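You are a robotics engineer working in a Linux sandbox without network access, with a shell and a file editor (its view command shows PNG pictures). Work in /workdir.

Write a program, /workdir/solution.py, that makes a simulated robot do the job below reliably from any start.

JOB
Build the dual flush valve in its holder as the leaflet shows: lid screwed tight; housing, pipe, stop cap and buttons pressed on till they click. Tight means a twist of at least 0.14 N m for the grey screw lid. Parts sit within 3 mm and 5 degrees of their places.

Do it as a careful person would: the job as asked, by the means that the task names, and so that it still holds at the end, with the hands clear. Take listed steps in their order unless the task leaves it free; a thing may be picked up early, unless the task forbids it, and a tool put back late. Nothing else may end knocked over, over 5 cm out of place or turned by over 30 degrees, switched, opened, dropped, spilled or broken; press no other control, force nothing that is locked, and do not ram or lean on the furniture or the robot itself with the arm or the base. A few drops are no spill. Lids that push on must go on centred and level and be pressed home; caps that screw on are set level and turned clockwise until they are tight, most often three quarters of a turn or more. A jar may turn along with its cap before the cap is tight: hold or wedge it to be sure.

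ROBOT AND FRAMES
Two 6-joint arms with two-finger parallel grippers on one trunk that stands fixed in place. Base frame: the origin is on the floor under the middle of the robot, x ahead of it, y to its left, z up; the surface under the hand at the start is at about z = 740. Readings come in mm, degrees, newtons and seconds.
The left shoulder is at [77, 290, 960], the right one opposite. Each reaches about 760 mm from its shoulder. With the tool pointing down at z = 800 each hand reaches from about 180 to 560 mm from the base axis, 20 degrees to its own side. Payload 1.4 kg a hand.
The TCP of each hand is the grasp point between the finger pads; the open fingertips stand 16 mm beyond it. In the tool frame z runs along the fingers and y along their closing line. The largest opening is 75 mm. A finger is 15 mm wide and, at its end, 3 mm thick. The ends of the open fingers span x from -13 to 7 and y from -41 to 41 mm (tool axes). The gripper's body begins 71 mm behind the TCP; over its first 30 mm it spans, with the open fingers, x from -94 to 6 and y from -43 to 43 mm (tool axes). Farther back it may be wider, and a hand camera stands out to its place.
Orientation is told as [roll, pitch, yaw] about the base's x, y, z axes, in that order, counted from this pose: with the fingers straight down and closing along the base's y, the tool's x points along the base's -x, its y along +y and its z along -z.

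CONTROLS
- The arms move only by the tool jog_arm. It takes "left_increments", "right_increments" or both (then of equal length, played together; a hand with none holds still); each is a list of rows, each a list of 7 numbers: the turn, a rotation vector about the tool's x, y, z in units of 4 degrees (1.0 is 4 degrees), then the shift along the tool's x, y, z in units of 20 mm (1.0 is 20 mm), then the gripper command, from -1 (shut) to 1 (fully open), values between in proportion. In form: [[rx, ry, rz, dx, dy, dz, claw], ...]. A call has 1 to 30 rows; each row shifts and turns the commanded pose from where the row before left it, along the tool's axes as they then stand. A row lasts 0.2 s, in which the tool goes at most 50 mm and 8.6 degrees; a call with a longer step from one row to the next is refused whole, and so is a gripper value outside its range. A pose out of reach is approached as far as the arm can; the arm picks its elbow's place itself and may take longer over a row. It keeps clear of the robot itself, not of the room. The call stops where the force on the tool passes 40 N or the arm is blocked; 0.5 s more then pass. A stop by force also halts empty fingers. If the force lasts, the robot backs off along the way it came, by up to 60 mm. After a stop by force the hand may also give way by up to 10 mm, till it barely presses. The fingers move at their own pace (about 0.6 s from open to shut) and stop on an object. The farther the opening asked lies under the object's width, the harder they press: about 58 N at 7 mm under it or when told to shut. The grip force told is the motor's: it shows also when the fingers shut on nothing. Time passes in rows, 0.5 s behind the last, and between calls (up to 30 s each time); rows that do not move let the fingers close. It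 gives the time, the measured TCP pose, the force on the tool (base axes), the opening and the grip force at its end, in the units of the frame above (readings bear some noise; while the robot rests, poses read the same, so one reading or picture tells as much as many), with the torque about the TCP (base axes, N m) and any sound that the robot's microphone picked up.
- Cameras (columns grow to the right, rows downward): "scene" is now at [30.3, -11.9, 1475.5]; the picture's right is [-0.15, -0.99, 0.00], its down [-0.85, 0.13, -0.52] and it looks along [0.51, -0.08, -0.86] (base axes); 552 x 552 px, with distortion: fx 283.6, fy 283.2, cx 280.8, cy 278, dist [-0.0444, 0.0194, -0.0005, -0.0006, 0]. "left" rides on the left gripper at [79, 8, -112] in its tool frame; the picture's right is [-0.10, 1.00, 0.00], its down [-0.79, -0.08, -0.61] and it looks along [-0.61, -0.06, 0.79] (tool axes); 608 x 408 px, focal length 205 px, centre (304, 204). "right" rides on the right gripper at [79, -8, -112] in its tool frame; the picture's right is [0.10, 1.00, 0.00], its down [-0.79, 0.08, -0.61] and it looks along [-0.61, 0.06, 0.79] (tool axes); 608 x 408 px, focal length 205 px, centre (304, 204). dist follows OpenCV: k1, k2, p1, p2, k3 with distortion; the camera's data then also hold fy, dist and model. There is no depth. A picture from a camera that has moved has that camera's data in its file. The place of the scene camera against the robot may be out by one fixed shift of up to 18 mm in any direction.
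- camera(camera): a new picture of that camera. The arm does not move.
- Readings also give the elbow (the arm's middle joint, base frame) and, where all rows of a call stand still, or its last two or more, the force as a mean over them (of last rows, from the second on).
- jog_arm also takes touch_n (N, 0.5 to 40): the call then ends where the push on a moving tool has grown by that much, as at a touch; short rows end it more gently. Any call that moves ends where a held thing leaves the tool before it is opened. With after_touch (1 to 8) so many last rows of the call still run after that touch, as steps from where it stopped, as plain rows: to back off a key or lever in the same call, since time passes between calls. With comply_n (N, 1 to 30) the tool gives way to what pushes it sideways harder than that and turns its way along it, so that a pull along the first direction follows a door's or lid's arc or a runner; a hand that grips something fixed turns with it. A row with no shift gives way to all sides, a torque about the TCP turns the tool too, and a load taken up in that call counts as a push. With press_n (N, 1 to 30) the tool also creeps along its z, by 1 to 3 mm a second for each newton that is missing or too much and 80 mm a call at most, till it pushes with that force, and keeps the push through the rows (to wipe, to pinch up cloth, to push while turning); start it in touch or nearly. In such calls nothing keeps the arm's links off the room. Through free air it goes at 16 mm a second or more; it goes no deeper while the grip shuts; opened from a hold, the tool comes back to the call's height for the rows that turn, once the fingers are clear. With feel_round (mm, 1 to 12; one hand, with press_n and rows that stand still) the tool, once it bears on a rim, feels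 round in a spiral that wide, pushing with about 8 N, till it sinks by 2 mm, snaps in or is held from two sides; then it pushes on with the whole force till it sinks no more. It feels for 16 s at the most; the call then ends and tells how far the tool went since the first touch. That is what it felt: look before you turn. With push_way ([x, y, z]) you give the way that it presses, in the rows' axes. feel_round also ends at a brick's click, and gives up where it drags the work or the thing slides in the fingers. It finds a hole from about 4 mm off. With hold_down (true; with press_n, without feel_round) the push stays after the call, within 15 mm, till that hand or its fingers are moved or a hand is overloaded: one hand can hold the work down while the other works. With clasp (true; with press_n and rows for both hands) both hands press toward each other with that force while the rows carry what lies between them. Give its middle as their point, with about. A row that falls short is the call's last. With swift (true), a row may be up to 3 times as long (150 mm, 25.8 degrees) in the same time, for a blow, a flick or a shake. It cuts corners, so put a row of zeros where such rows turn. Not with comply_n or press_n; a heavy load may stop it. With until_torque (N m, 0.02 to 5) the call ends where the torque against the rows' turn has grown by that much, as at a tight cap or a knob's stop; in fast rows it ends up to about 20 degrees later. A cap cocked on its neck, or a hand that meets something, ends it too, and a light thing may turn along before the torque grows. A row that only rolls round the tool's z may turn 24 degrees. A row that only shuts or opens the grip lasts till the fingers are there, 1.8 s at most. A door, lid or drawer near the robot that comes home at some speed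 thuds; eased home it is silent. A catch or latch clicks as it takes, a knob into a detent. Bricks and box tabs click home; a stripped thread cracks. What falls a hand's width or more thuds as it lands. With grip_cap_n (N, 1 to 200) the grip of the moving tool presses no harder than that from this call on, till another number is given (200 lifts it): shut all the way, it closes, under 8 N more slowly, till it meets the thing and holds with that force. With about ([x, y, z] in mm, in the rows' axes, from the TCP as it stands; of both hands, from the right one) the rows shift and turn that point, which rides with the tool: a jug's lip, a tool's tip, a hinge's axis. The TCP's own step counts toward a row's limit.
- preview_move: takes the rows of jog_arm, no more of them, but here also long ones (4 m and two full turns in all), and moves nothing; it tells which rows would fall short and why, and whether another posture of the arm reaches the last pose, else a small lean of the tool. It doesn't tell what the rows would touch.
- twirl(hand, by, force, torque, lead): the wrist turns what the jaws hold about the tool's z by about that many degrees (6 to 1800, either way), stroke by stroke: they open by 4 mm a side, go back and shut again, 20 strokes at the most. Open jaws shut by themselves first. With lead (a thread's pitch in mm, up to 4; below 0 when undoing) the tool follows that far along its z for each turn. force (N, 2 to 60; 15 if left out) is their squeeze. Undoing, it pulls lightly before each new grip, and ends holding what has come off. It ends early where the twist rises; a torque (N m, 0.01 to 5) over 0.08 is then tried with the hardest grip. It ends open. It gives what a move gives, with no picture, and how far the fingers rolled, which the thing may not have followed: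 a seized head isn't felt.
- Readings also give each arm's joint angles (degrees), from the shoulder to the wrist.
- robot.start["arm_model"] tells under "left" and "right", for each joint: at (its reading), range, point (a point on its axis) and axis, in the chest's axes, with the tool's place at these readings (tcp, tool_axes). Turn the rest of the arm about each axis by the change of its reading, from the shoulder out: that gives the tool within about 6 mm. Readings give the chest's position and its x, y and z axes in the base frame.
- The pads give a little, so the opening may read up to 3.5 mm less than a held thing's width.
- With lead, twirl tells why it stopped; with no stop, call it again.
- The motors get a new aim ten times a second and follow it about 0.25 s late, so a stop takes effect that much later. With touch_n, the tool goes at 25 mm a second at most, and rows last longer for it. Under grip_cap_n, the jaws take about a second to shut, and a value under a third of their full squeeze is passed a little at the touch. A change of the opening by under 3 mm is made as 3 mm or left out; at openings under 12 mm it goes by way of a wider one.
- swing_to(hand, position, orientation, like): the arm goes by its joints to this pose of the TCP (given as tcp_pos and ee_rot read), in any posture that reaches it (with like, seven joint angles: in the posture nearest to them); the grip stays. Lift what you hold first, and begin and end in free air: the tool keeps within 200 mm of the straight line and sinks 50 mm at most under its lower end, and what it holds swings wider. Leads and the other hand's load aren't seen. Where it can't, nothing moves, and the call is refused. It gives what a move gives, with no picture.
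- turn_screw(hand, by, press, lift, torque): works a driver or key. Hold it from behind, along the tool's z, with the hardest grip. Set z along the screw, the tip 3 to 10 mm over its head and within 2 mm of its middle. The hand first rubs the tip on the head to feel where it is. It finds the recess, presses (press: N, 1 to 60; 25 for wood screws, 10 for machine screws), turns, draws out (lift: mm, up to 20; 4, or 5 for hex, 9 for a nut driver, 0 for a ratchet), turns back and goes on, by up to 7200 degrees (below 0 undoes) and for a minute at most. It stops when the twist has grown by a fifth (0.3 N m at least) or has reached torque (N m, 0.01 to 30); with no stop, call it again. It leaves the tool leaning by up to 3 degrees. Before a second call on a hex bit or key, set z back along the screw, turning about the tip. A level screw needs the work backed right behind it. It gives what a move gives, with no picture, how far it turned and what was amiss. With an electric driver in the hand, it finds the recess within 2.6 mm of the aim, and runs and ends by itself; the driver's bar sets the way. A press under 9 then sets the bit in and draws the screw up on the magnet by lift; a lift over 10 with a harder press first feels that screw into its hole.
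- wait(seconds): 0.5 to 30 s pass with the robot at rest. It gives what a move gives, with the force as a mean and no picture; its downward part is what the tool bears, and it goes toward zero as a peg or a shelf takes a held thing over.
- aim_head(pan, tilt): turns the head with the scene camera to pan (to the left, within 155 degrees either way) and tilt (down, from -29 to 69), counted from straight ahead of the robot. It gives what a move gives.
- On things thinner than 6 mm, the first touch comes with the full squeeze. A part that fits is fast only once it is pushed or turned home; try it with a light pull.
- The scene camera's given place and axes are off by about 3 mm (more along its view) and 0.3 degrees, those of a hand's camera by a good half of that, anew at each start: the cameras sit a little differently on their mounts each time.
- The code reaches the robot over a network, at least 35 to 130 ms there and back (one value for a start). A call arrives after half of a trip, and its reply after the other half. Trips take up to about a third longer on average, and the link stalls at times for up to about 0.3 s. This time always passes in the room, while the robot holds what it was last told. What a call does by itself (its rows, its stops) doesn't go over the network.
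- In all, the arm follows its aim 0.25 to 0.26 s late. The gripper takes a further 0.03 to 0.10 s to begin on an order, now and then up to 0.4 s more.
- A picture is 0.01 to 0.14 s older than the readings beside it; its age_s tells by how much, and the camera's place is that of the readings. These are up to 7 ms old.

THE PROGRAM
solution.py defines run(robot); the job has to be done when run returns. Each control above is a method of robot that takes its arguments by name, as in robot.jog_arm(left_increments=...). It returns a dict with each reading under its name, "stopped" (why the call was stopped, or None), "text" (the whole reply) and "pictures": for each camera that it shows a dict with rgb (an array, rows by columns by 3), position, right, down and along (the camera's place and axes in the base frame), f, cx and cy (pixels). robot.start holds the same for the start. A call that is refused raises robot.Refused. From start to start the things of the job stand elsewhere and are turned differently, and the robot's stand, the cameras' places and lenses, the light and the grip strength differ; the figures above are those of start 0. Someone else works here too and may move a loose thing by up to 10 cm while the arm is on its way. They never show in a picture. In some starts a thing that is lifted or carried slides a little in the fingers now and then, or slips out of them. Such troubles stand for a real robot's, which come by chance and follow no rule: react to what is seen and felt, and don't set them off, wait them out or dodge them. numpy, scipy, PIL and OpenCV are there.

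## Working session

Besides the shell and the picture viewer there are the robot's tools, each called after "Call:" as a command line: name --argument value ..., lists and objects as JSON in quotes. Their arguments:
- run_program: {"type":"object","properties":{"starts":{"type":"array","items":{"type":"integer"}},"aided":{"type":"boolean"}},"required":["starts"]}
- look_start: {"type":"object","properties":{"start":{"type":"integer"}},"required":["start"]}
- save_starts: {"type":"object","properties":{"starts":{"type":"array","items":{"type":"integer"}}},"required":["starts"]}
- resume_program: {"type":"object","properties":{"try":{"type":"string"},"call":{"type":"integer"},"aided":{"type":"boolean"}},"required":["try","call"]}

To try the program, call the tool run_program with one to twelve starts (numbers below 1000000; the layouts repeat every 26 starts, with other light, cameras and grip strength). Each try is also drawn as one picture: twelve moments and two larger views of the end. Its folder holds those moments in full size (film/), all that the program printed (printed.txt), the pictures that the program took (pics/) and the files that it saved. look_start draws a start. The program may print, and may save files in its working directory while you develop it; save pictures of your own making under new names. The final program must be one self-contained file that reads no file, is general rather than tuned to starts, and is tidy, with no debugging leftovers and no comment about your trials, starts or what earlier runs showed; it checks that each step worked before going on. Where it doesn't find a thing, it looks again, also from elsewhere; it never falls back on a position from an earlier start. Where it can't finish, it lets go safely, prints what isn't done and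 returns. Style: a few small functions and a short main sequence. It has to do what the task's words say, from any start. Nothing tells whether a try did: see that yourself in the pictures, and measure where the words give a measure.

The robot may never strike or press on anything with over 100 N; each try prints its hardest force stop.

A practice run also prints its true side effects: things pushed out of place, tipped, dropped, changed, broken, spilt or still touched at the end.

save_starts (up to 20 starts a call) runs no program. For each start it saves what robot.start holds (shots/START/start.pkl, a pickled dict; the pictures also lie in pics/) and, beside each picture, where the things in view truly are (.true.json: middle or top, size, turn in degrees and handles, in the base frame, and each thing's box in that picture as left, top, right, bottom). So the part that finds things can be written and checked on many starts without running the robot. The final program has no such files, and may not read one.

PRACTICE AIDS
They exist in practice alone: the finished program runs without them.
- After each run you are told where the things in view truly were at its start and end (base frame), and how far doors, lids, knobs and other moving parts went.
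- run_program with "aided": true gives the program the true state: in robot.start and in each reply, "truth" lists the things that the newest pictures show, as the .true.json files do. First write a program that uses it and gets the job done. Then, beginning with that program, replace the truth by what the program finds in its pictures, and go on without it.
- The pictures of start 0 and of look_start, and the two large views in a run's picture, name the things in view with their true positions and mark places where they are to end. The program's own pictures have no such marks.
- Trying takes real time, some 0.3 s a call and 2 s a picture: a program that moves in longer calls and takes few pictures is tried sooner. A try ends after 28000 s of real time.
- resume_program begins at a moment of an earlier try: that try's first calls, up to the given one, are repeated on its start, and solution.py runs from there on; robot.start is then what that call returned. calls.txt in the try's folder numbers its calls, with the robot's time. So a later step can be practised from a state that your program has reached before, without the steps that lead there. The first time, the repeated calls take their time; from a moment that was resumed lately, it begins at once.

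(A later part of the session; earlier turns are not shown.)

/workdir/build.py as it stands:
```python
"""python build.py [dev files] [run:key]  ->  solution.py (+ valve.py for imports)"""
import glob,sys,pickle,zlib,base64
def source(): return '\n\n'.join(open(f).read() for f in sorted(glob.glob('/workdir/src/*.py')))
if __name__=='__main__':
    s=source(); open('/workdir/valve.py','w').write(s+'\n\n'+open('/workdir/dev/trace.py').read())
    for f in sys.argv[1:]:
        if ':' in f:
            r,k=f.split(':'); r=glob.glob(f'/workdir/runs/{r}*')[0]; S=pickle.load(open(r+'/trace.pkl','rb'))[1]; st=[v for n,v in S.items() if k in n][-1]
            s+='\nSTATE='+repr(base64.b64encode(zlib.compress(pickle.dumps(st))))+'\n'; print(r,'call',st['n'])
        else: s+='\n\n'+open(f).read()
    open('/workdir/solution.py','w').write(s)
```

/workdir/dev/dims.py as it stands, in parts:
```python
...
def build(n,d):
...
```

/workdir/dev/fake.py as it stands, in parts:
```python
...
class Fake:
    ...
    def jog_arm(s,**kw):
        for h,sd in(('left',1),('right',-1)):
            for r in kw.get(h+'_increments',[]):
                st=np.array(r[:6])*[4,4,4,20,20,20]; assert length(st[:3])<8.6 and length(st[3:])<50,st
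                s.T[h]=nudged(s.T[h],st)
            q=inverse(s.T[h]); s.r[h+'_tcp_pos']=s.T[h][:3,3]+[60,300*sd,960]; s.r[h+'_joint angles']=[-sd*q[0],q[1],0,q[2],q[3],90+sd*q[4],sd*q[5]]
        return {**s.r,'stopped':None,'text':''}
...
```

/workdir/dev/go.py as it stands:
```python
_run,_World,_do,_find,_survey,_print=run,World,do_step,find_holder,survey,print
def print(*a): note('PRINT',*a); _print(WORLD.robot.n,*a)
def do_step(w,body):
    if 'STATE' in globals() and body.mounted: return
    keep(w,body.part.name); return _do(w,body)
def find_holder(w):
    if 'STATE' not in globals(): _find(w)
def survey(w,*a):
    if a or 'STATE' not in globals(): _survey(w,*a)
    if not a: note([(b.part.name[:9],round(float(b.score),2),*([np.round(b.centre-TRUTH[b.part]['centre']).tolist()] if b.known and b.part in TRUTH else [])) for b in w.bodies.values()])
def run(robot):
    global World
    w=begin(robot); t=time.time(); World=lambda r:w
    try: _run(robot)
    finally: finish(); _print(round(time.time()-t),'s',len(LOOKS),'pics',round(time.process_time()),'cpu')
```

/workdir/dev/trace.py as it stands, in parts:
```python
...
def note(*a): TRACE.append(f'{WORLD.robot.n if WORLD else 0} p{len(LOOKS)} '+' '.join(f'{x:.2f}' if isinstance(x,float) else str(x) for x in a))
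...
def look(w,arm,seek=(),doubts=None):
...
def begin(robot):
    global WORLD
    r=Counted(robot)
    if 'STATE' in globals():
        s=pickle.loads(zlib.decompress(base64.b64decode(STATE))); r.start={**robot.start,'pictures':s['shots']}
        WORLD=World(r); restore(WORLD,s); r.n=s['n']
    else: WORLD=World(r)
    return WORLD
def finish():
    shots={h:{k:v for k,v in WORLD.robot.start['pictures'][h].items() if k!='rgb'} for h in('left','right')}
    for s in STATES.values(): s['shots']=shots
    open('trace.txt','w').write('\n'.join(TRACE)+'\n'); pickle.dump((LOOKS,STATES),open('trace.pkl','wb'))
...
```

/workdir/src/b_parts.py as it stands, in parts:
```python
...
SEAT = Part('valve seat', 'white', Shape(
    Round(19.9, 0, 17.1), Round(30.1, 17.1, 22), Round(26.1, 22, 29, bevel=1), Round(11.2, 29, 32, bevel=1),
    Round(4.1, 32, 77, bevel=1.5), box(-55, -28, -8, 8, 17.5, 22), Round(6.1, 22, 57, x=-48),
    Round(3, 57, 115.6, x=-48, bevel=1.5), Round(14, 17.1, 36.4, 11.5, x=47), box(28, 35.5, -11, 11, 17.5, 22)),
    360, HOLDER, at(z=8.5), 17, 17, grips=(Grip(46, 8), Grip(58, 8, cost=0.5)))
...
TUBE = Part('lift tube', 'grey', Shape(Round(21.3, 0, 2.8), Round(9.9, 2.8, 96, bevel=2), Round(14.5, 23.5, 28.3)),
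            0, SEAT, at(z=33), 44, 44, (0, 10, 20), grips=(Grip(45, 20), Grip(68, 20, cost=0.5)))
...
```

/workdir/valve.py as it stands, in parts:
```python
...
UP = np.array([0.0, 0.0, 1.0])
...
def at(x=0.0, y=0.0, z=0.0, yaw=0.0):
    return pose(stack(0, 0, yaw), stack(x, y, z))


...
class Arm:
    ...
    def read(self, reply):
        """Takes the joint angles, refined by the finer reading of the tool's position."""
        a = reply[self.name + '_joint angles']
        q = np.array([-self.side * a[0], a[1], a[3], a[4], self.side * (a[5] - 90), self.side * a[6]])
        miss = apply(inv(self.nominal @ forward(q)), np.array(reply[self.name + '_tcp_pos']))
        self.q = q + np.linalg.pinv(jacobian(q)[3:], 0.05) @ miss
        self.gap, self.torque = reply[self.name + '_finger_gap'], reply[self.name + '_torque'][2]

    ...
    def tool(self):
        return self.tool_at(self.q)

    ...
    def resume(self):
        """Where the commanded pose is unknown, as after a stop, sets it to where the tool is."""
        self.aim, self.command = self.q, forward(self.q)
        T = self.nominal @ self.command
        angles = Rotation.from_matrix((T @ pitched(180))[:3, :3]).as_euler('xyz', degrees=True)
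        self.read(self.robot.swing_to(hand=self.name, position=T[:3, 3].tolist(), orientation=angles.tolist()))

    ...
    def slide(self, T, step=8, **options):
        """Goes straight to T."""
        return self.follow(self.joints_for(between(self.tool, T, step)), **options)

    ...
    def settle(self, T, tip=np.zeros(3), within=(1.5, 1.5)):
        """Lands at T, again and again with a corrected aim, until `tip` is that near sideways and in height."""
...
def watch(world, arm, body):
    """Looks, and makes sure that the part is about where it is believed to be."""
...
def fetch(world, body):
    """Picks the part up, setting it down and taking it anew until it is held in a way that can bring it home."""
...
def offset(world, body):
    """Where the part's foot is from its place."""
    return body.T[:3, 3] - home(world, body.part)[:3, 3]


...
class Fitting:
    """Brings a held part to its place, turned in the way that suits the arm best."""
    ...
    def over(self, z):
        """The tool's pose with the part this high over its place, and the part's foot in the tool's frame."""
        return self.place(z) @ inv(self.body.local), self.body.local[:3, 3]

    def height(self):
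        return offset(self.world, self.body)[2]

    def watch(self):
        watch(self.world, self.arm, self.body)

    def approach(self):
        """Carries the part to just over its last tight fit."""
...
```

```bash
cd /workdir; ls -la --time-style=full-iso runs/022*/trace.txt; cat > dev/tr.sh <<'E'
#!/bin/bash
# dev/tr.sh RUN from to [-a]
f=$(ls -d /workdir/runs/$1)/trace.txt
awk -v a=$2 -v b=$3 '$1>=a && $1<=b' $f | sed -e 's/   look/ L/; s/\.0\b//g; s/  */ /g; s/\[ /[/g; s/ \]/]/g; s/\. / /g; s/\.\]/]/g' | cut -c1-${4:-170}
E
chmod +x dev/tr.sh; dev/tr.sh 022_start1 0 100 700
```

```text
-rw-r--r-- 1 agent agent  3908 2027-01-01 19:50:46.222218756 +0000 runs/022_start1/trace.txt
-rw-r--r-- 1 agent agent  4525 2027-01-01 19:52:34.320937082 +0000 runs/022_start13/trace.txt
-rw-r--r-- 1 agent agent 32548 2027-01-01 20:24:41.939008737 +0000 runs/022_start15/trace.txt
-rw-r--r-- 1 agent agent  9495 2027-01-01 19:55:16.391823002 +0000 runs/022_start5/trace.txt
20 p10 [('holder', 0.84), ('valve sea', 0.76, [-15, 15, -0]), ('seal wash', 1, [-1, 15, 0]), ('lift tube', 0.81, [-1, 8, -1]), ('blue floa', 1.01, [-1, 18, -1]), ('ring weig', 0.93, [-12, 13, 0]), ('housing', 0.78, [-11, 19, 1]), ('green flo', 1, [-7, 17, -1]), ('stop cap', 0.92, [-4, 12, -1]), ('overflow ', 1.03, [1, 15, 0]), ('screw lid', 0.75, [-21, 16, 0]), ('small but', 0.76, [-7, 11, 4]), ('large but', 0.86, [-16, 19, 4])]
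20 p10 == state valve seat
20 p10 plan valve seat left tilt 18 [0 0 53.7] False
22 p11 L valve seat 0.77 base None gap 24 JUMP 3.90 err [-15.1 11.2 -0.4] true [452, 195, 798] 0 -3.00
24 p12 L valve seat 0.78 base None gap 24 err [-15.3 10.5 -0.4] true [452, 195, 798] 0 -3.00
27 p13 L valve seat 0.79 base None gap 24 err [-15.4 10.1 -0.4] true [452, 195, 798] 0 -3.00
30 p14 L valve seat 0.74 base None gap 7 err [-14.7 10.1 -0.3] true [448, 195, 830] 1 -3.00
32 p15 L valve seat 0.73 base 0.74 gap 7 JUMP 3.60 off [-4.9 2.8 31.6] err [-10.4 11.6 0.5] true [444, -51, 837] 1 -90.00
34 p15 settle [-0.9 0.9 22.3] x2
35 p16 L valve seat 0.76 base 0.76 gap 7 off [0.3 2 22.7] err [-10.8 12.5 0.7] true [448, -52, 828] 1 -90.00
37 p16 settle [-0 0.1 21.5] x2
38 p17 L valve seat 0.77 base 0.76 gap 7 off [0.2 0.2 21.4] err [-10.3 12.2 0.5] true [448, -53, 827] 0 -90.00
39 p17 land [-0.8 1 9.7]
40 p18 L valve seat 0.76 base 0.75 gap 7 off [-1.1 0.7 9.9] err [-10.3 12.5 1] true [447, -53, 815] 0 -90.00
41 p18 slide [-0.8 0.1 0.6]
43 p18 press [-0.4 0.7 1.6] False
46 p19 L valve seat 0.79 base 0.72 gap 17 off [-0.3 0.3 0.5] err [-9.5 11.9 0.6] true [447, -53, 806] 0 -91.00
48 p20 L valve seat 0.78 base 0.75 gap 17 off [-0.3 0.2 0.5] err [-9.4 11.9 0.6] true [447, -53, 806] 0 -91.00
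48 p20 == state seal washer
48 p20 plan seal washer right tilt 10 [0 0 6.5] False
52 p21 L seal washer 0.93 base None gap 59 err [-3 11.8 0.3] true [470, -266, 758] 0 -69.00
54 p22 L seal washer 0.90 base None gap 59 err [-3.1 11.9 0.3] true [470, -266, 758] 0 -69.00
56 p23 L seal washer 0.86 base None gap 59 err [-3.1 12 0.3] true [470, -266, 758] 0 -69.00
59 p24 L seal washer 0.94 base None gap 41 JUMP 7.86 err [-2.7 8.4 -3.7] true [470, -266, 794] 0 -69.00
61 p25 L seal washer 0.92 base 0.80 gap 41 off [-0.8 1.6 70] err [-6.2 8.6 -5.6] true [443, -45, 856] 3 -22.00
62 p25 settle [-0.1 -0.2 53.7] x1
63 p26 L seal washer 0.92 base 0.79 gap 41 off [0.5 -1.6 53.3] err [-5.9 9.5 -6.4] true [444, -49, 840] 4 -23.00
64 p26 slide [2.7 1 21.8]
65 p26 settle [0.5 1.4 9.8] x1
66 p27 L seal washer 0.85 base 0.71 gap 43 off [-1 1.3 10.7] err [-6.4 9.3 -4] true [443, -46, 795] 3 -23.00
69 p27 settle [-0.3 -0.4 5.5] x3
70 p28 L seal washer 0.90 base 0.66 gap 43 off [-0.9 -0.3 6.2] err [-7.3 9.8 -3.6] true [444, -48, 790] 3 -23.00
71 p28 land [-0.3 -0.4 -0.8]
72 p29 L seal washer 0.79 base 0.57 gap 43 off [-0.5 -0.6 -0.4] err [-7 9.5 -3.3] true [444, -48, 783] 1 -23.00
73 p29 slide [-0.5 -0.7 -0.4]
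75 p29 press [-0.6 -1 -1.2] False
78 p30 L seal washer 0.76 base 0.64 gap 53 off [-1.4 0.4 0.5] err [-7.7 11.4 -1.4] true [444, -49, 782] 5 -22.00
80 p31 L seal washer 0.91 base 0.82 gap 53 off [-2.6 1.2 1.8] err [-8.7 12 -0.1] true [444, -49, 782] 5 -22.00
80 p31 PRINT Trying again: the seal washer does not sit right.
83 p31 PRINT Stopped: the seal washer does not sit right.
83 p31 PRINT Not done: seal washer, lift tube, blue float, ring weight, housing, green float, stop cap, overflow pipe, screw lid, small button, large button
```

```bash
cd /workdir && dev/tr.sh 022_start13 19 100 150 | grep -v settle | tail -32; python build.py >/dev/null; python dev/show.py 022_start1/ 23 24 28 31 -z -r
```

```text
50 p21 slide [-0.7 0.6 0.3]
52 p21 press [-0 0.3 0.5] False
55 p22 L valve seat 0.78 base 0.74 gap 17 off [-0.2 0.5 -0.1] err [7.6 3 0.2] true [497, -53, 806] 0 -90.00
57 p23 L valve seat 0.81 base 0.74 gap 17 off [-0.3 0.6 -0.1] err [7.6 3.1 0.2] true [497, -53, 806] 0 -90.00
57 p23 == state seal washer
57 p23 plan seal washer right tilt 47 [0 0 8.3] False
61 p24 L seal washer 0.88 base None gap 59 err [8.1 2.2 -0] true [506, -226, 758] 0 -87.00
63 p25 L seal washer 0.89 base None gap 59 err [8.1 2.4 -0.1] true [506, -226, 758] 0 -87.00
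65 p26 L seal washer 0.73 base None gap 59 err [8.2 2.4 -0.1] true [506, -226, 758] 0 -87.00
68 p27 L seal washer 0.86 base None gap 42 err [8.3 2.7 0.1] true [507, -226, 796] 1 -87.00
70 p28 L seal washer 0.83 base 0.81 gap 42 off [0.3 -0.2 68.3] err [8 2.8 0.2] true [497, -50, 848] 2 -12.00
72 p29 L seal washer 0.88 base 0.80 gap 42 off [-0.9 3.1 54.1] err [7.8 3.1 -0.1] true [496, -47, 834] 2 -12.00
73 p29 slide [-0.9 -0.8 18.9]
75 p30 L seal washer 0.72 base 0.66 gap 44 off [-0.1 -0.4 9.2] err [8.6 3.5 0.2] true [496, -51, 789] 2 -11.00
78 p31 L seal washer 0.74 base 0.68 gap 44 off [0.6 -0.2 7.1] err [8.3 3.7 0.1] true [497, -51, 787] 2 -12.00
79 p31 land [3.5 2.1 3]
80 p32 L seal washer 0.72 base 0.72 gap 44 off [3.7 2 3.6] err [8.4 2.8 -0.5] true [500, -48, 784] 3 -12.00
81 p32 wiggle [1.8 -2.3 3.6]
82 p33 L seal washer 0.81 base 0.69 gap 44 off [2.1 -2.2 3.6] err [7.7 3.7 0.4] true [499, -53, 783] 2 -12.00
86 p34 L seal washer 0.76 base 0.63 gap 44 off [-0.9 -0.1 5.7] err [7.7 3.7 -0.5] true [496, -51, 786] 1 -12.00
87 p34 land [4.2 2.5 2.9]
88 p35 L seal washer 0.72 base 0.60 gap 44 off [4.4 2.4 3.5] err [8 3.2 -0.7] true [501, -48, 784] 2 -12.00
89 p35 wiggle [2.7 -1.6 3.9]
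90 p36 L seal washer 0.76 base 0.69 gap 44 off [2.7 -1.3 3.6] err [8.3 3.5 -0.6] true [499, -52, 784] 2 -12.00
94 p37 L seal washer 0.74 base 0.65 gap 44 off [-0.3 1.1 6.3] err [8.3 3.8 0.1] true [496, -50, 786] 1 -12.00
95 p37 land [3.3 3 3.4]
96 p38 L seal washer 0.70 base 0.66 gap 44 off [3.5 2.6 3.5] err [8.1 3.4 -0.7] true [500, -48, 784] 2 -12.00
97 p38 wiggle [1.8 -0.1 3.2]
97 p38 PRINT Trying again: the seal washer does not go on.
99 p38 slide [1.8 0.1 142.8]
99 p38 PRINT Stopped: there is no room to set the seal washer down.
99 p38 PRINT Not done: seal washer, lift tube, blue float, ring weight, housing, green float, stop cap, overflow pipe, screw lid, small button, large Traceback (most recent call last):
  File "/workdir/dev/show.py", line 28, in <module>
    w,L,S=load(sys.argv[1]); ids=[j for a in sys.argv[2:] if a[0]!='-' for j in (range(int(a.split('-')[0]),int(a.split('-')[-1])+1))]
          ~~~~^^^^^^^^^^^^^
  File "/workdir/dev/show.py", line 6, in load
    r=glob.glob(f'/workdir/runs/{run}*')[0]; L,S=pickle.load(open(r+'/trace.pkl','rb'))
                                                             ~~~~^^^^^^^^^^^^^^^^^^^^^
FileNotFoundError: [Errno 2] No such file or directory: '/workdir/runs/022_start1/film/trace.pkl'
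```

View /workdir/v/a.png

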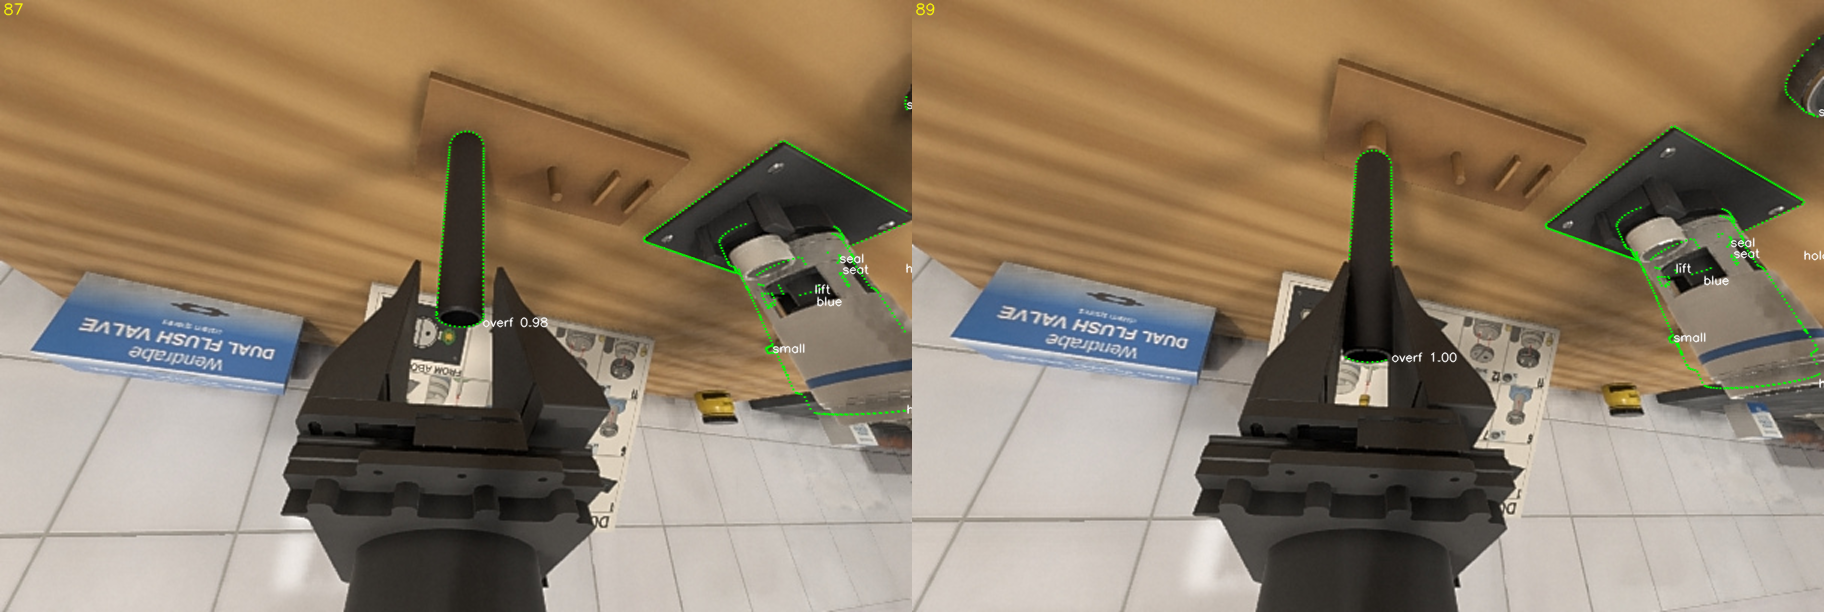

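```bash
cd /workdir && sed -i "s#r=glob.glob(f'/workdir/runs/{run}\*')\[0\]#r=sorted(glob.glob(f'/workdir/runs/{run}*'),key=len)[0]#" dev/show.py && sed -i "s#r=glob.glob(f'/workdir/runs/{r}\*')\[0\]#r=sorted(glob.glob(f'/workdir/runs/{r}*'),key=len)[0]#" build.py && python dev/show.py 022_start1 23 24 28 31 -z -r && cp v/a.png v/b.png && python dev/show.py 022_start13 26 27 31 32 -z -r && python -c "
import cv2,numpy as np
cv2.imwrite('v/a.png',np.vstack([cv2.imread('v/b.png'),cv2.imread('v/a.png')]))"
```

```text
(no output)
```

View /workdir/v/a.png

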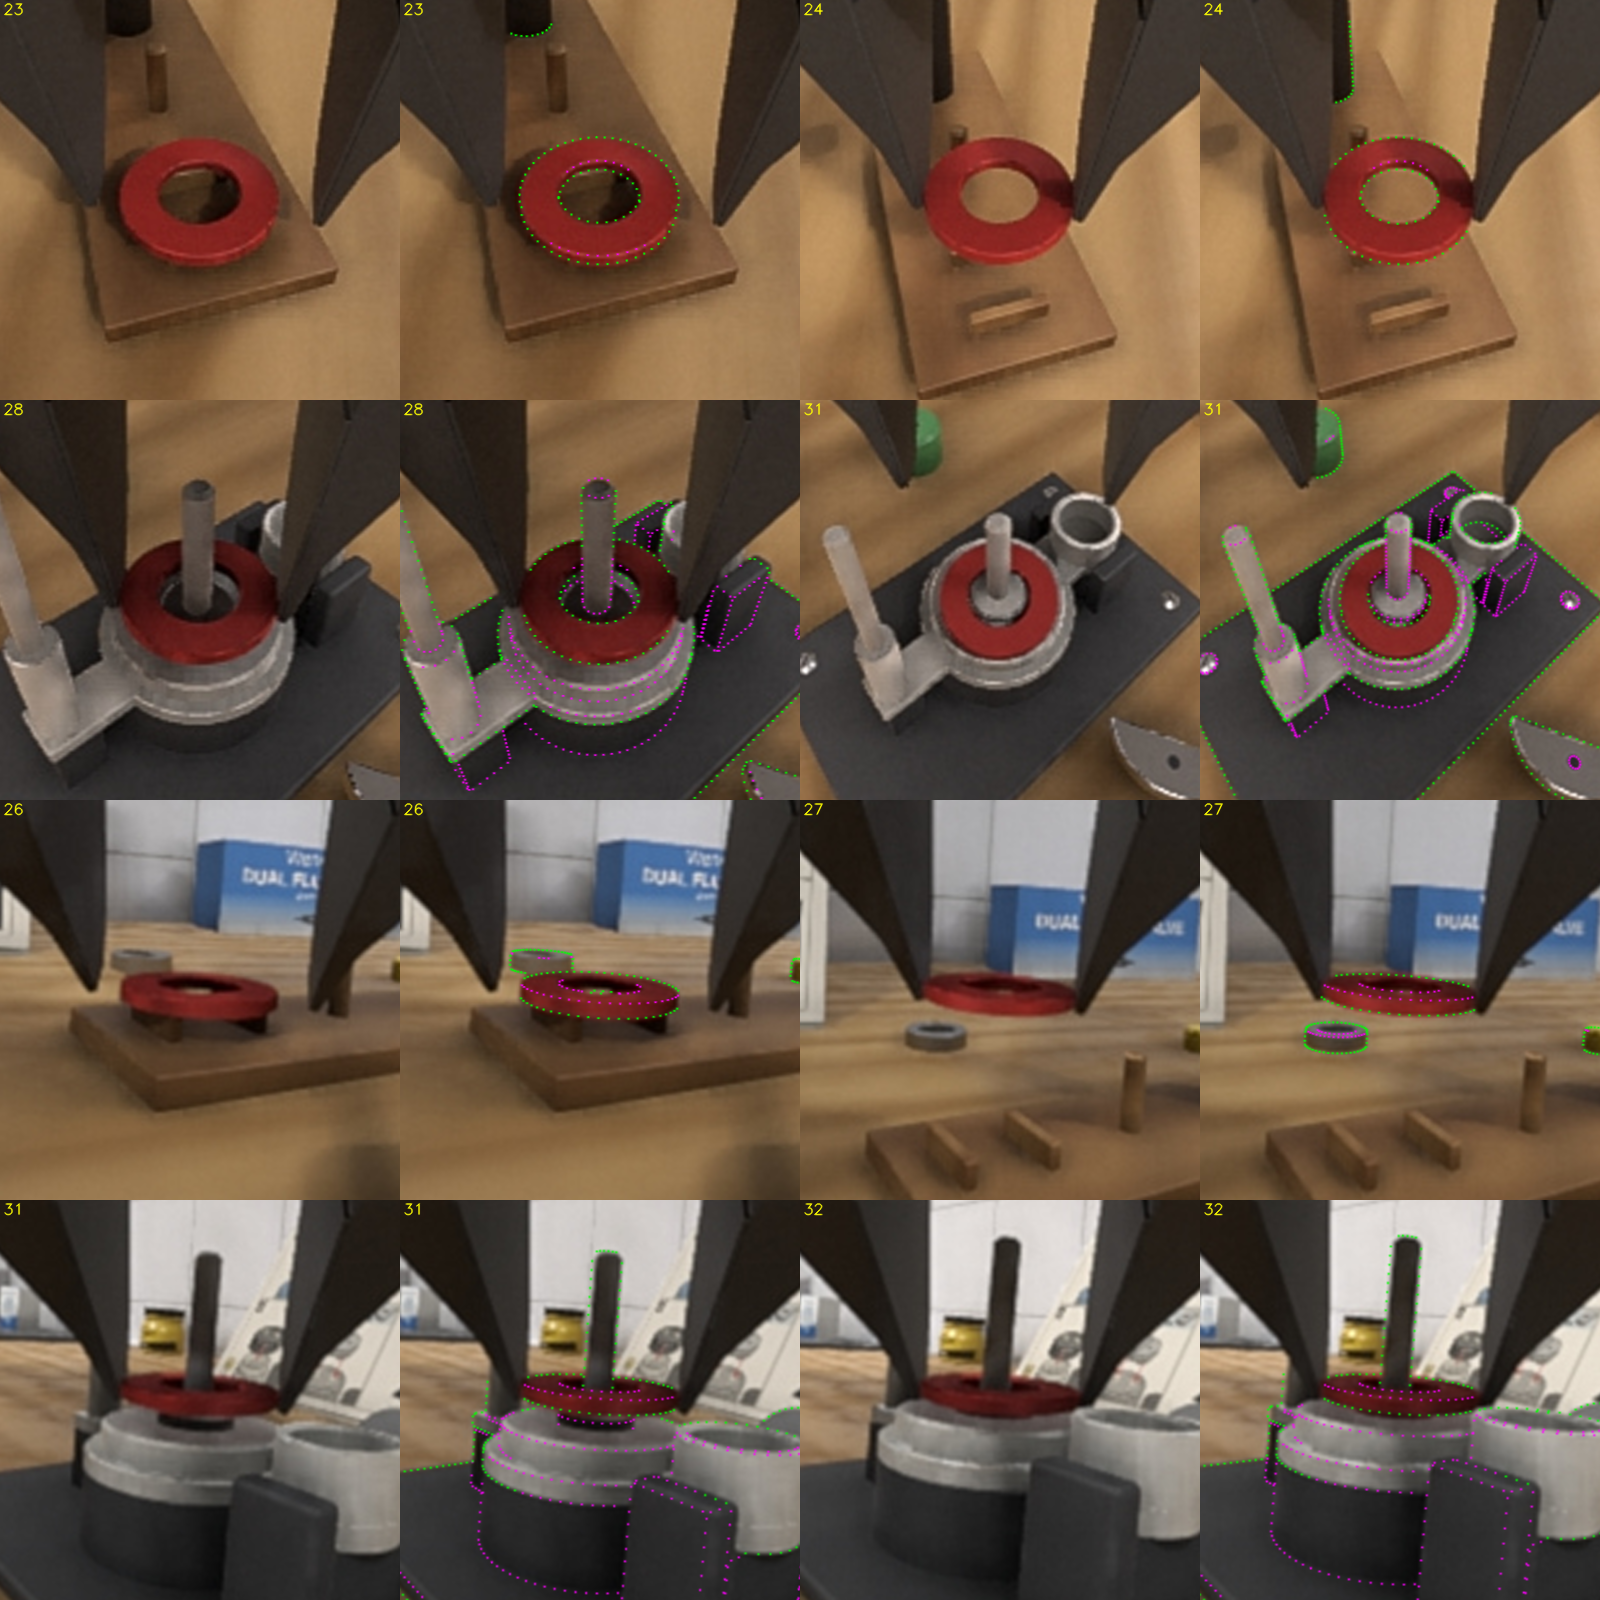

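```bash
cd /workdir && dev/tr.sh 022_start15 19 480 600 | grep -E 'PRINT|plan|land|wiggle|press|JUMP|said|stroke|holder|TROUBLE' | sed 's/err.*true/true/' | cut -c1-420
```

```text
43 p17 [('holder', 0.79), ('valve sea', 0.82, [-8, 2, -1]), ('seal wash', 0.97, [-8, 0, 0]), ('lift tube', 0.82, [-8, 0, -1]), ('blue floa', 0.97, [-8, 0, -0]), ('ring weig', 0.97, [-9, 2, 1]), ('housing', 0.81, [-10, 2, 1]), ('green flo', 0.94, [-10, 1, -1]), ('stop cap', 0.84, [-9, 1, -1]), ('overflow ', 0.86, [-9, -1, -0]), ('screw lid', 0.71, [-10, 2, 0]), ('small but', 0.91, [-10, 2, 4]), ('large but', 0.78, [-1
43 p17 plan valve seat right tilt 10 [-0 0 53] False
48 p19 PRINT Trying again: the valve seat is not where it was.
53 p20 plan valve seat right tilt 10 [-0 0 53] False
67 p25 L valve seat 0.76 base 0.54 gap 7 JUMP 4.42 off [-6.3 -2.2 36.4] true [413, -143, 842] 1 -132.00
77 p27 land [1.2 -0 10.4]
81 p28 press [0.4 -1.2 0.7] False
86 p30 plan seal washer right tilt 25 [0 0 7.7] False
97 p33 said ['stopped in row 4 (right hand): the held thing left the tool; the commanded pose is now the measured one']
98 p33 TROUBLE in slide stopped in row 4 (right hand): the held thing left the tool; the commanded pose is now the measured one
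98 p33 PRINT Trying again: stopped in row 4 (right hand): the held thing left the tool; the commanded pose is now the measured one.
102 p34 plan seal washer right tilt 25 [0 -0 7.7] False
111 p38 L seal washer 0.86 base None gap 41 JUMP 6.97 true [365, -307, 795] 1 -128.00
125 p42 L seal washer 0.94 base 0.72 gap 43 JUMP 3.50 off [-1.6 -0.7 9.6] true [419, -140, 790] 2 -52.00
126 p42 land [1.5 1.2 -0.2]
130 p43 press [0.7 0.8 0.9] False
135 p45 plan lift tube right tilt 10 [0 0 52] False
152 p52 land [0.2 -0.4 38.6]
156 p53 press [1.1 -0.7 0.7] False
161 p55 plan blue float right tilt 10 [0 0 17] False
181 p62 land [0.7 0.3 62.3]
185 p63 press [-0 -0.4 -1.3] False
190 p65 plan ring weight right tilt 10 [0 0 9] False
206 p72 land [-1.9 1.1 35.3]
208 p73 wiggle [-3.5 -0.8 32.6]
214 p75 plan housing right tilt 55 [-0 0 80.8] False
239 p83 land [-0.9 -0.5 1.5]
242 p84 said ["right hand out of reach, approached as far as the arm can: row 11 (row 11: the arm would meet the robot's body; short by 12 mm and 2 degrees)", 'heard: snap']
243 p84 press [2.2 -1.5 3.7] True
248 p86 plan green float right tilt 3 [0 0 17.3] False
268 p93 land [0.4 0.8 53.3]
271 p94 wiggle [1.6 0.4 -1.3]
273 p94 press [1.1 0 -1.2] False
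278 p96 plan stop cap right tilt 10 [0 0 10] False
301 p103 land [0.3 -0 4.9]
304 p104 said ['heard: snap']
305 p104 press [1.4 -0.8 0.5] True
310 p106 plan overflow pipe right tilt 10 [0 0 107] False
332 p113 land [-1.6 0 9.7]
335 p114 wiggle [-0.9 -0.3 8.1]
337 p114 press [-0.4 0.1 9.4] False
339 p114 press [-0.3 0.7 9.4] False
341 p114 press [0.4 0.6 9.2] False
341 p114 PRINT Trying again: the overflow pipe does not click.
351 p115 plan overflow pipe right tilt 10 [0 0 107] False
372 p122 land [0.6 1 7.7]
375 p123 said ['heard: snap']
376 p123 press [1.3 2.2 -2.8] True
381 p125 plan screw lid left tilt 32 [0 0 12.6] [310 0]
393 p129 L screw lid 0.77 base None gap 57 JUMP 3.11 true [670, 219, 776] 1 -104.00
395 p130 L screw lid 0.73 base 0.53 gap 57 JUMP 4.84 true [316, 8, 777] 1 149.00
401 p130 plan screw lid right tilt 10 [0 0 11] False
423 p137 land [1.2 2.2 10.2]
425 p138 wiggle [-0.4 2.8 10.5]
432 p140 land [1 0.2 5.6]
436 p141 press [1.5 0.8 6.4] False
441 p143 plan_stroke right 90 90.00 10.00
450 p144 stroke 0.06 -45.00 [422, -140, 891]
453 p144 said ["right hand out of reach, approached as far as the arm can: row 1 (row 1: the arm can't take that pose from this posture; short by 0 mm and 3 degrees)"]
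455 p144 stroke 0.11 -134.00 [423, -140, 890]
460 p144 stroke 0.15 138.00 [423, -139, 889]
465 p144 stroke 0.09 50.00 [422, -139, 889]
470 p144 stroke 0.12 -39.00 [423, -140, 888]
475 p144 stroke 0.12 -128.00 [423, -140, 887]
480 p144 stroke 0.11 143.00 [423, -139, 887]
```

```bash
cd /workdir && dev/tr.sh 022_start15 480 635 135 | grep -v 'settle' | sed 's/small button//'
```

```text
480 p144 stroke 0.11 143.00 [423, -139, 887]
485 p144 stroke 0.27 56.00 [423, -139, 886]
487 p145 L screw lid 0.72 base 0.51 gap 70 off [0 0.4 1.3] err [-9.2 2.5 0.5] true [423, -139, 886] 0 56.00
487 p145 == state 
487 p145 plan  right tilt 10 [15.2 0 13.5] False
489 p146 L  0.83 base None gap 35 err [-7.6 2.8 4] true [544, -89, 748] 0 -33.00
492 p147 L  0.78 base None gap 35 err [-7.5 3 4] true [544, -89, 748] 0 -33.00
495 p148 L  0.75 base None gap 35 err [-8.3 3.3 4] true [544, -89, 748] 0 -33.00
498 p149 L  0.86 base None gap 17 err [-6.7 3.5 3] true [539, -91, 775] 1 -33.00
500 p150 L  0.71 base 0.77 gap 17 JUMP 3.68 off [-0.9 -5.4 24] err [-8.3 2.6 5.6] true [432, -134, 920] 3 44.00
504 p151 L  0.76 base 0.57 gap 17 off [2.4 -1 15.3] err [-7.6 1.3 4.9] true [434, -128, 912] 2 47.00
508 p152 L  0.74 base 0.71 gap 17 off [0.2 1 13.1] err [-8.1 1.4 5.8] true [432, -126, 909] 2 48.00
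509 p152 land [1.7 -1.7 9.4]
510 p153 L  0.85 base 0.73 gap 17 off [1.3 -2.1 9.6] err [-8.4 1.5 5.3] true [433, -129, 906] 2 49.00
511 p153 wiggle [1.3 -1.9 9]
512 p154 L  0.87 base 0.73 gap 17 off [1.6 -2.3 9.6] err [-8.2 1.3 5.4] true [433, -129, 906] 2 49.00
515 p155 L  0.83 base 0.78 gap 17 off [0.1 0.8 12.7] err [-7.9 1.6 6.5] true [431, -126, 908] 2 50.00
516 p155 land [-2.1 -2.8 10]
517 p156 L  0.76 base 0.77 gap 17 off [-2 -3.4 10.6] err [-7.1 1.6 6.2] true [428, -130, 906] 2 51.00
518 p156 wiggle [-2 -2.9 10.2]
519 p157 L  0.79 base 0.78 gap 17 off [-2.2 -3.4 10.4] err [-7.2 1.5 6] true [428, -130, 906] 2 51.00
525 p158 L  0.70 base 0.78 gap 17 off [1.4 0.5 12.3] err [-6.8 1.6 6] true [431, -126, 908] 2 51.00
526 p158 land [0.5 -1.6 9.8]
527 p159 L  0.77 base 0.79 gap 17 off [0.1 -2.3 10.3] err [-7.3 0.9 5.9] true [430, -128, 906] 2 52.00
528 p159 wiggle [-0.2 -1.6 10.1]
528 p159 PRINT Trying again: the  does not go on.
530 p159 slide [-3.2 -4.1 16]
533 p160 L  0.64 base 0.48 gap 17 err [-10.1 2.2 6.3] true [317, -23, 774] 2 -88.00
538 p160 plan  right tilt 5 [15.2 0 12.8] False
540 p161 L  0.68 base 0.93 gap 34 err [-9.6 2.1 3.8] true [318, -19, 748] 0 -90.00
542 p162 L  0.61 base None gap 34 err [-9.4 2.1 3.7] true [318, -19, 748] 0 -90.00
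544 p163 L  0.64 base None gap 34 err [-9.3 2.3 3.6] true [318, -19, 748] 0 -90.00
547 p164 L  0.63 base 0.90 gap 17 err [-9 3 3.5] true [317, -20, 782] 0 -89.00
550 p165 L  0.75 base 0.77 gap 17 off [-3.8 -0.6 25.6] err [-10.7 3 2.2] true [429, -128, 924] 1 53.00
553 p166 L  0.77 base 0.75 gap 17 off [-0.7 -0.1 13.4] err [-10.9 3.4 2.3] true [432, -128, 912] 2 52.00
558 p167 L  0.77 base 0.76 gap 17 off [0.3 1.5 12.2] err [-10.9 3 2] true [433, -126, 911] 2 52.00
559 p167 land [1.5 -1.1 6.6]
560 p168 L  0.81 base 0.76 gap 17 off [1.4 -1.8 6.8] err [-10.8 3.7 1.6] true [434, -130, 906] 3 51.00
561 p168 wiggle [-2.3 1.2 5.5]
562 p169 L  0.85 base 0.72 gap 17 off [-2.2 1.6 5.9] err [-11.3 2.9 1.7] true [431, -126, 905] 1 51.00
565 p170 L  0.78 base 0.75 gap 17 off [0.5 -0.3 12.7] err [-10.7 3.1 2.4] true [433, -128, 911] 2 51.00
566 p170 land [-1.7 -2.4 6.8]
567 p171 L  0.84 base 0.80 gap 17 off [-1.8 -2.6 6.9] err [-11 2.8 1.6] true [431, -130, 906] 2 52.00
568 p171 wiggle [-0.9 -0.5 5.8]
569 p172 L  0.83 base 0.75 gap 17 off [-1.3 1 5.9] err [-10.6 3.2 1.7] true [431, -127, 905] 1 52.00
571 p173 L  0.82 base 0.81 gap 17 off [0.4 -0.4 13] err [-10.9 3 1.7] true [433, -128, 912] 2 52.00
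572 p173 land [-0.6 -3.7 6.5]
573 p174 L  0.80 base 0.76 gap 17 off [-0.4 -4.2 6.8] err [-10.7 3.2 1.4] true [432, -132, 906] 2 51.00
574 p174 wiggle [2.6 5.2 3.7]
575 p174 slide [4.3 5.6 2.6]
576 p174 wiggle [5.8 4.3 1.8]
578 p174 press [6.2 5 3] False
580 p174 press [6.5 4.4 3] False
582 p174 press [6.9 4.1 3.1] False
582 p174 PRINT Trying again: the  does not click.
584 p174 slide [3.8 1.4 12.7]
587 p175 L  0.63 base None gap 17 err [-8.1 2.4 3.1] true [311, -17, 785] 1 -124.00
593 p175 plan  right tilt 10 [15.2 0 13.5] False
596 p176 L  0.73 base None gap 34 JUMP 3.17 err [-9.9 2.7 3.9] true [311, -15, 748] 0 -123.00
598 p177 L  0.67 base None gap 34 err [-9.9 2.5 4] true [311, -15, 748] 0 -123.00
601 p178 L  0.84 base None gap 34 err [-9.9 2.3 4] true [311, -15, 748] 0 -123.00
604 p179 L  0.83 base None gap 17 err [-10.1 2.4 3.7] true [311, -15, 784] 0 -123.00
607 p180 L  0.67 base 0.79 gap 17 off [0.7 -0.7 30.3] err [-6.4 1.8 3.1] true [429, -127, 928] 2 59.00
610 p181 L  0.76 base 0.83 gap 17 off [0.2 0.2 15.3] err [-6.7 1.9 3] true [429, -126, 913] 2 59.00
614 p182 L  0.76 base 0.82 gap 17 off [0.4 -0.8 13.1] err [-6.5 1.9 2.9] true [429, -127, 911] 1 59.00
615 p182 land [-0.8 1 6.7]
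616 p183 L  0.81 base 0.83 gap 17 off [-1.1 1.2 7] err [-6.1 1.7 2] true [427, -125, 906] 1 59.00
617 p183 wiggle [1.4 2 6.9]
618 p184 L  0.82 base 0.80 gap 17 off [1.6 1.7 7.1] err [-6.2 2.3 2] true [430, -125, 906] 1 59.00
622 p185 L  0.79 base 0.81 gap 17 off [-0.4 -0.2 11.9] err [-6.1 2.4 2.7] true [428, -127, 910] 1 59.00
623 p185 land [-0.9 2 7.1]
624 p186 L  0.80 base 0.86 gap 17 off [-0.8 1.7 7.1] err [-6.6 2.3 2] true [428, -125, 906] 1 60.00
625 p186 wiggle [2.8 6.1 3.9]
626 p186 slide [3.7 6.8 2.9]
627 p186 wiggle [6 6.3 2.2]
629 p186 press [5.5 7.7 3.2] False
631 p186 press [5.7 6.5 3.7] False
633 p186 press [6 6.3 3.4] False
633 p186 PRINT Trying again: the  does not click.
635 p186 slide [5.8 6.5 16.3]
```

```bash
cd /workdir
cat > dev/e14.py <<'E'
def run(robot):
    w=begin(robot); t=time.time()
    try:
        body=w.bodies[TUBE]; fetch(w,body); f=Fitting(w,body); f.approach(); arm=f.arm; f.watch(); snug=TUBE.snug
        for k,(dx,dy,r,pn) in enumerate([(2.5,0,4,8),(0,3,4,8),(-3,0,4,8),(0,-3,4,8),(2,2,4,5),(-2,2,4,5)]):
            T,tip=f.over(snug+2); arm.settle(at(dx,dy)@T,tip,(.7,1.5)); t0=w.robot.last['time']; t1=time.time()
            way=(-UP)@arm.tool[:3,:3]
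            r=w.robot.jog_arm(**{arm.name+'_increments':[[0]*6+[-1]]*2},press_n=pn,feel_round=r,push_way=way.tolist()); arm.read(r)
            note('felt',dx,dy,offset(w,body),'dt',r['time']-t0,time.time()-t1,'stopped',r['stopped'],r[arm.name+'_wrist_force'],TRUTH[TUBE]['centre'],TRUTH[TUBE]['tilt'],TRUTH[SEAT]['centre'])
            arm.resume(); w.look(arm); arm.slide(at(z=snug+12-f.height())@arm.tool,4); f.watch()
    except Trouble as e: print(e); note('TROUBLE',e)
    finally: finish(); print(round(time.time()-t),'s')
E
python build.py dev/trace.py dev/e14.py "022_start5:lift tube"
```

```text
/workdir/runs/022_start5 call 115
```

```bash
cd /workdir && wc -l src/*.py && ls dev runs | head -100
```

```text
  261 src/a_geometry.py
   69 src/b_parts.py
   77 src/c_kinematics.py
  110 src/d_filter.py
  156 src/e_arm.py
  187 src/f_vision.py
  147 src/g_world.py
  160 src/h_paths.py
  129 src/i_plans.py
  190 src/j_handling.py
  114 src/k_job.py
 1600 total
dev:
b1.pkl
b2.pkl
b2.py
ba.py
base.py
bundle.py
cams.pkl
cams2.pkl
crops.py
dims.py
e10.py
e11.py
e12.py
e13.py
e14.py
e2.py
e3.py
e4.py
e5.py
e6.py
e7.py
e8.py
e9.py
fake.py
geo.py
go.py
k2.py
kfit.py
kin.py
leaf.py
log.py
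plans.py
plot.py
replay.py
rescore.py
show.py
tr.sh
trace.py

runs:
002_start1
004_start9
005_start9
006_start0
007_start0
008_start0
009_start26
009_start41
010_start26
010_start41
011_start0
012_start0
013_start0
014_start0
015_start0
016_start0
017_start0
018_start0
019_start0
020_start0
021_start0
022_start1
022_start13
022_start15
022_start5
```

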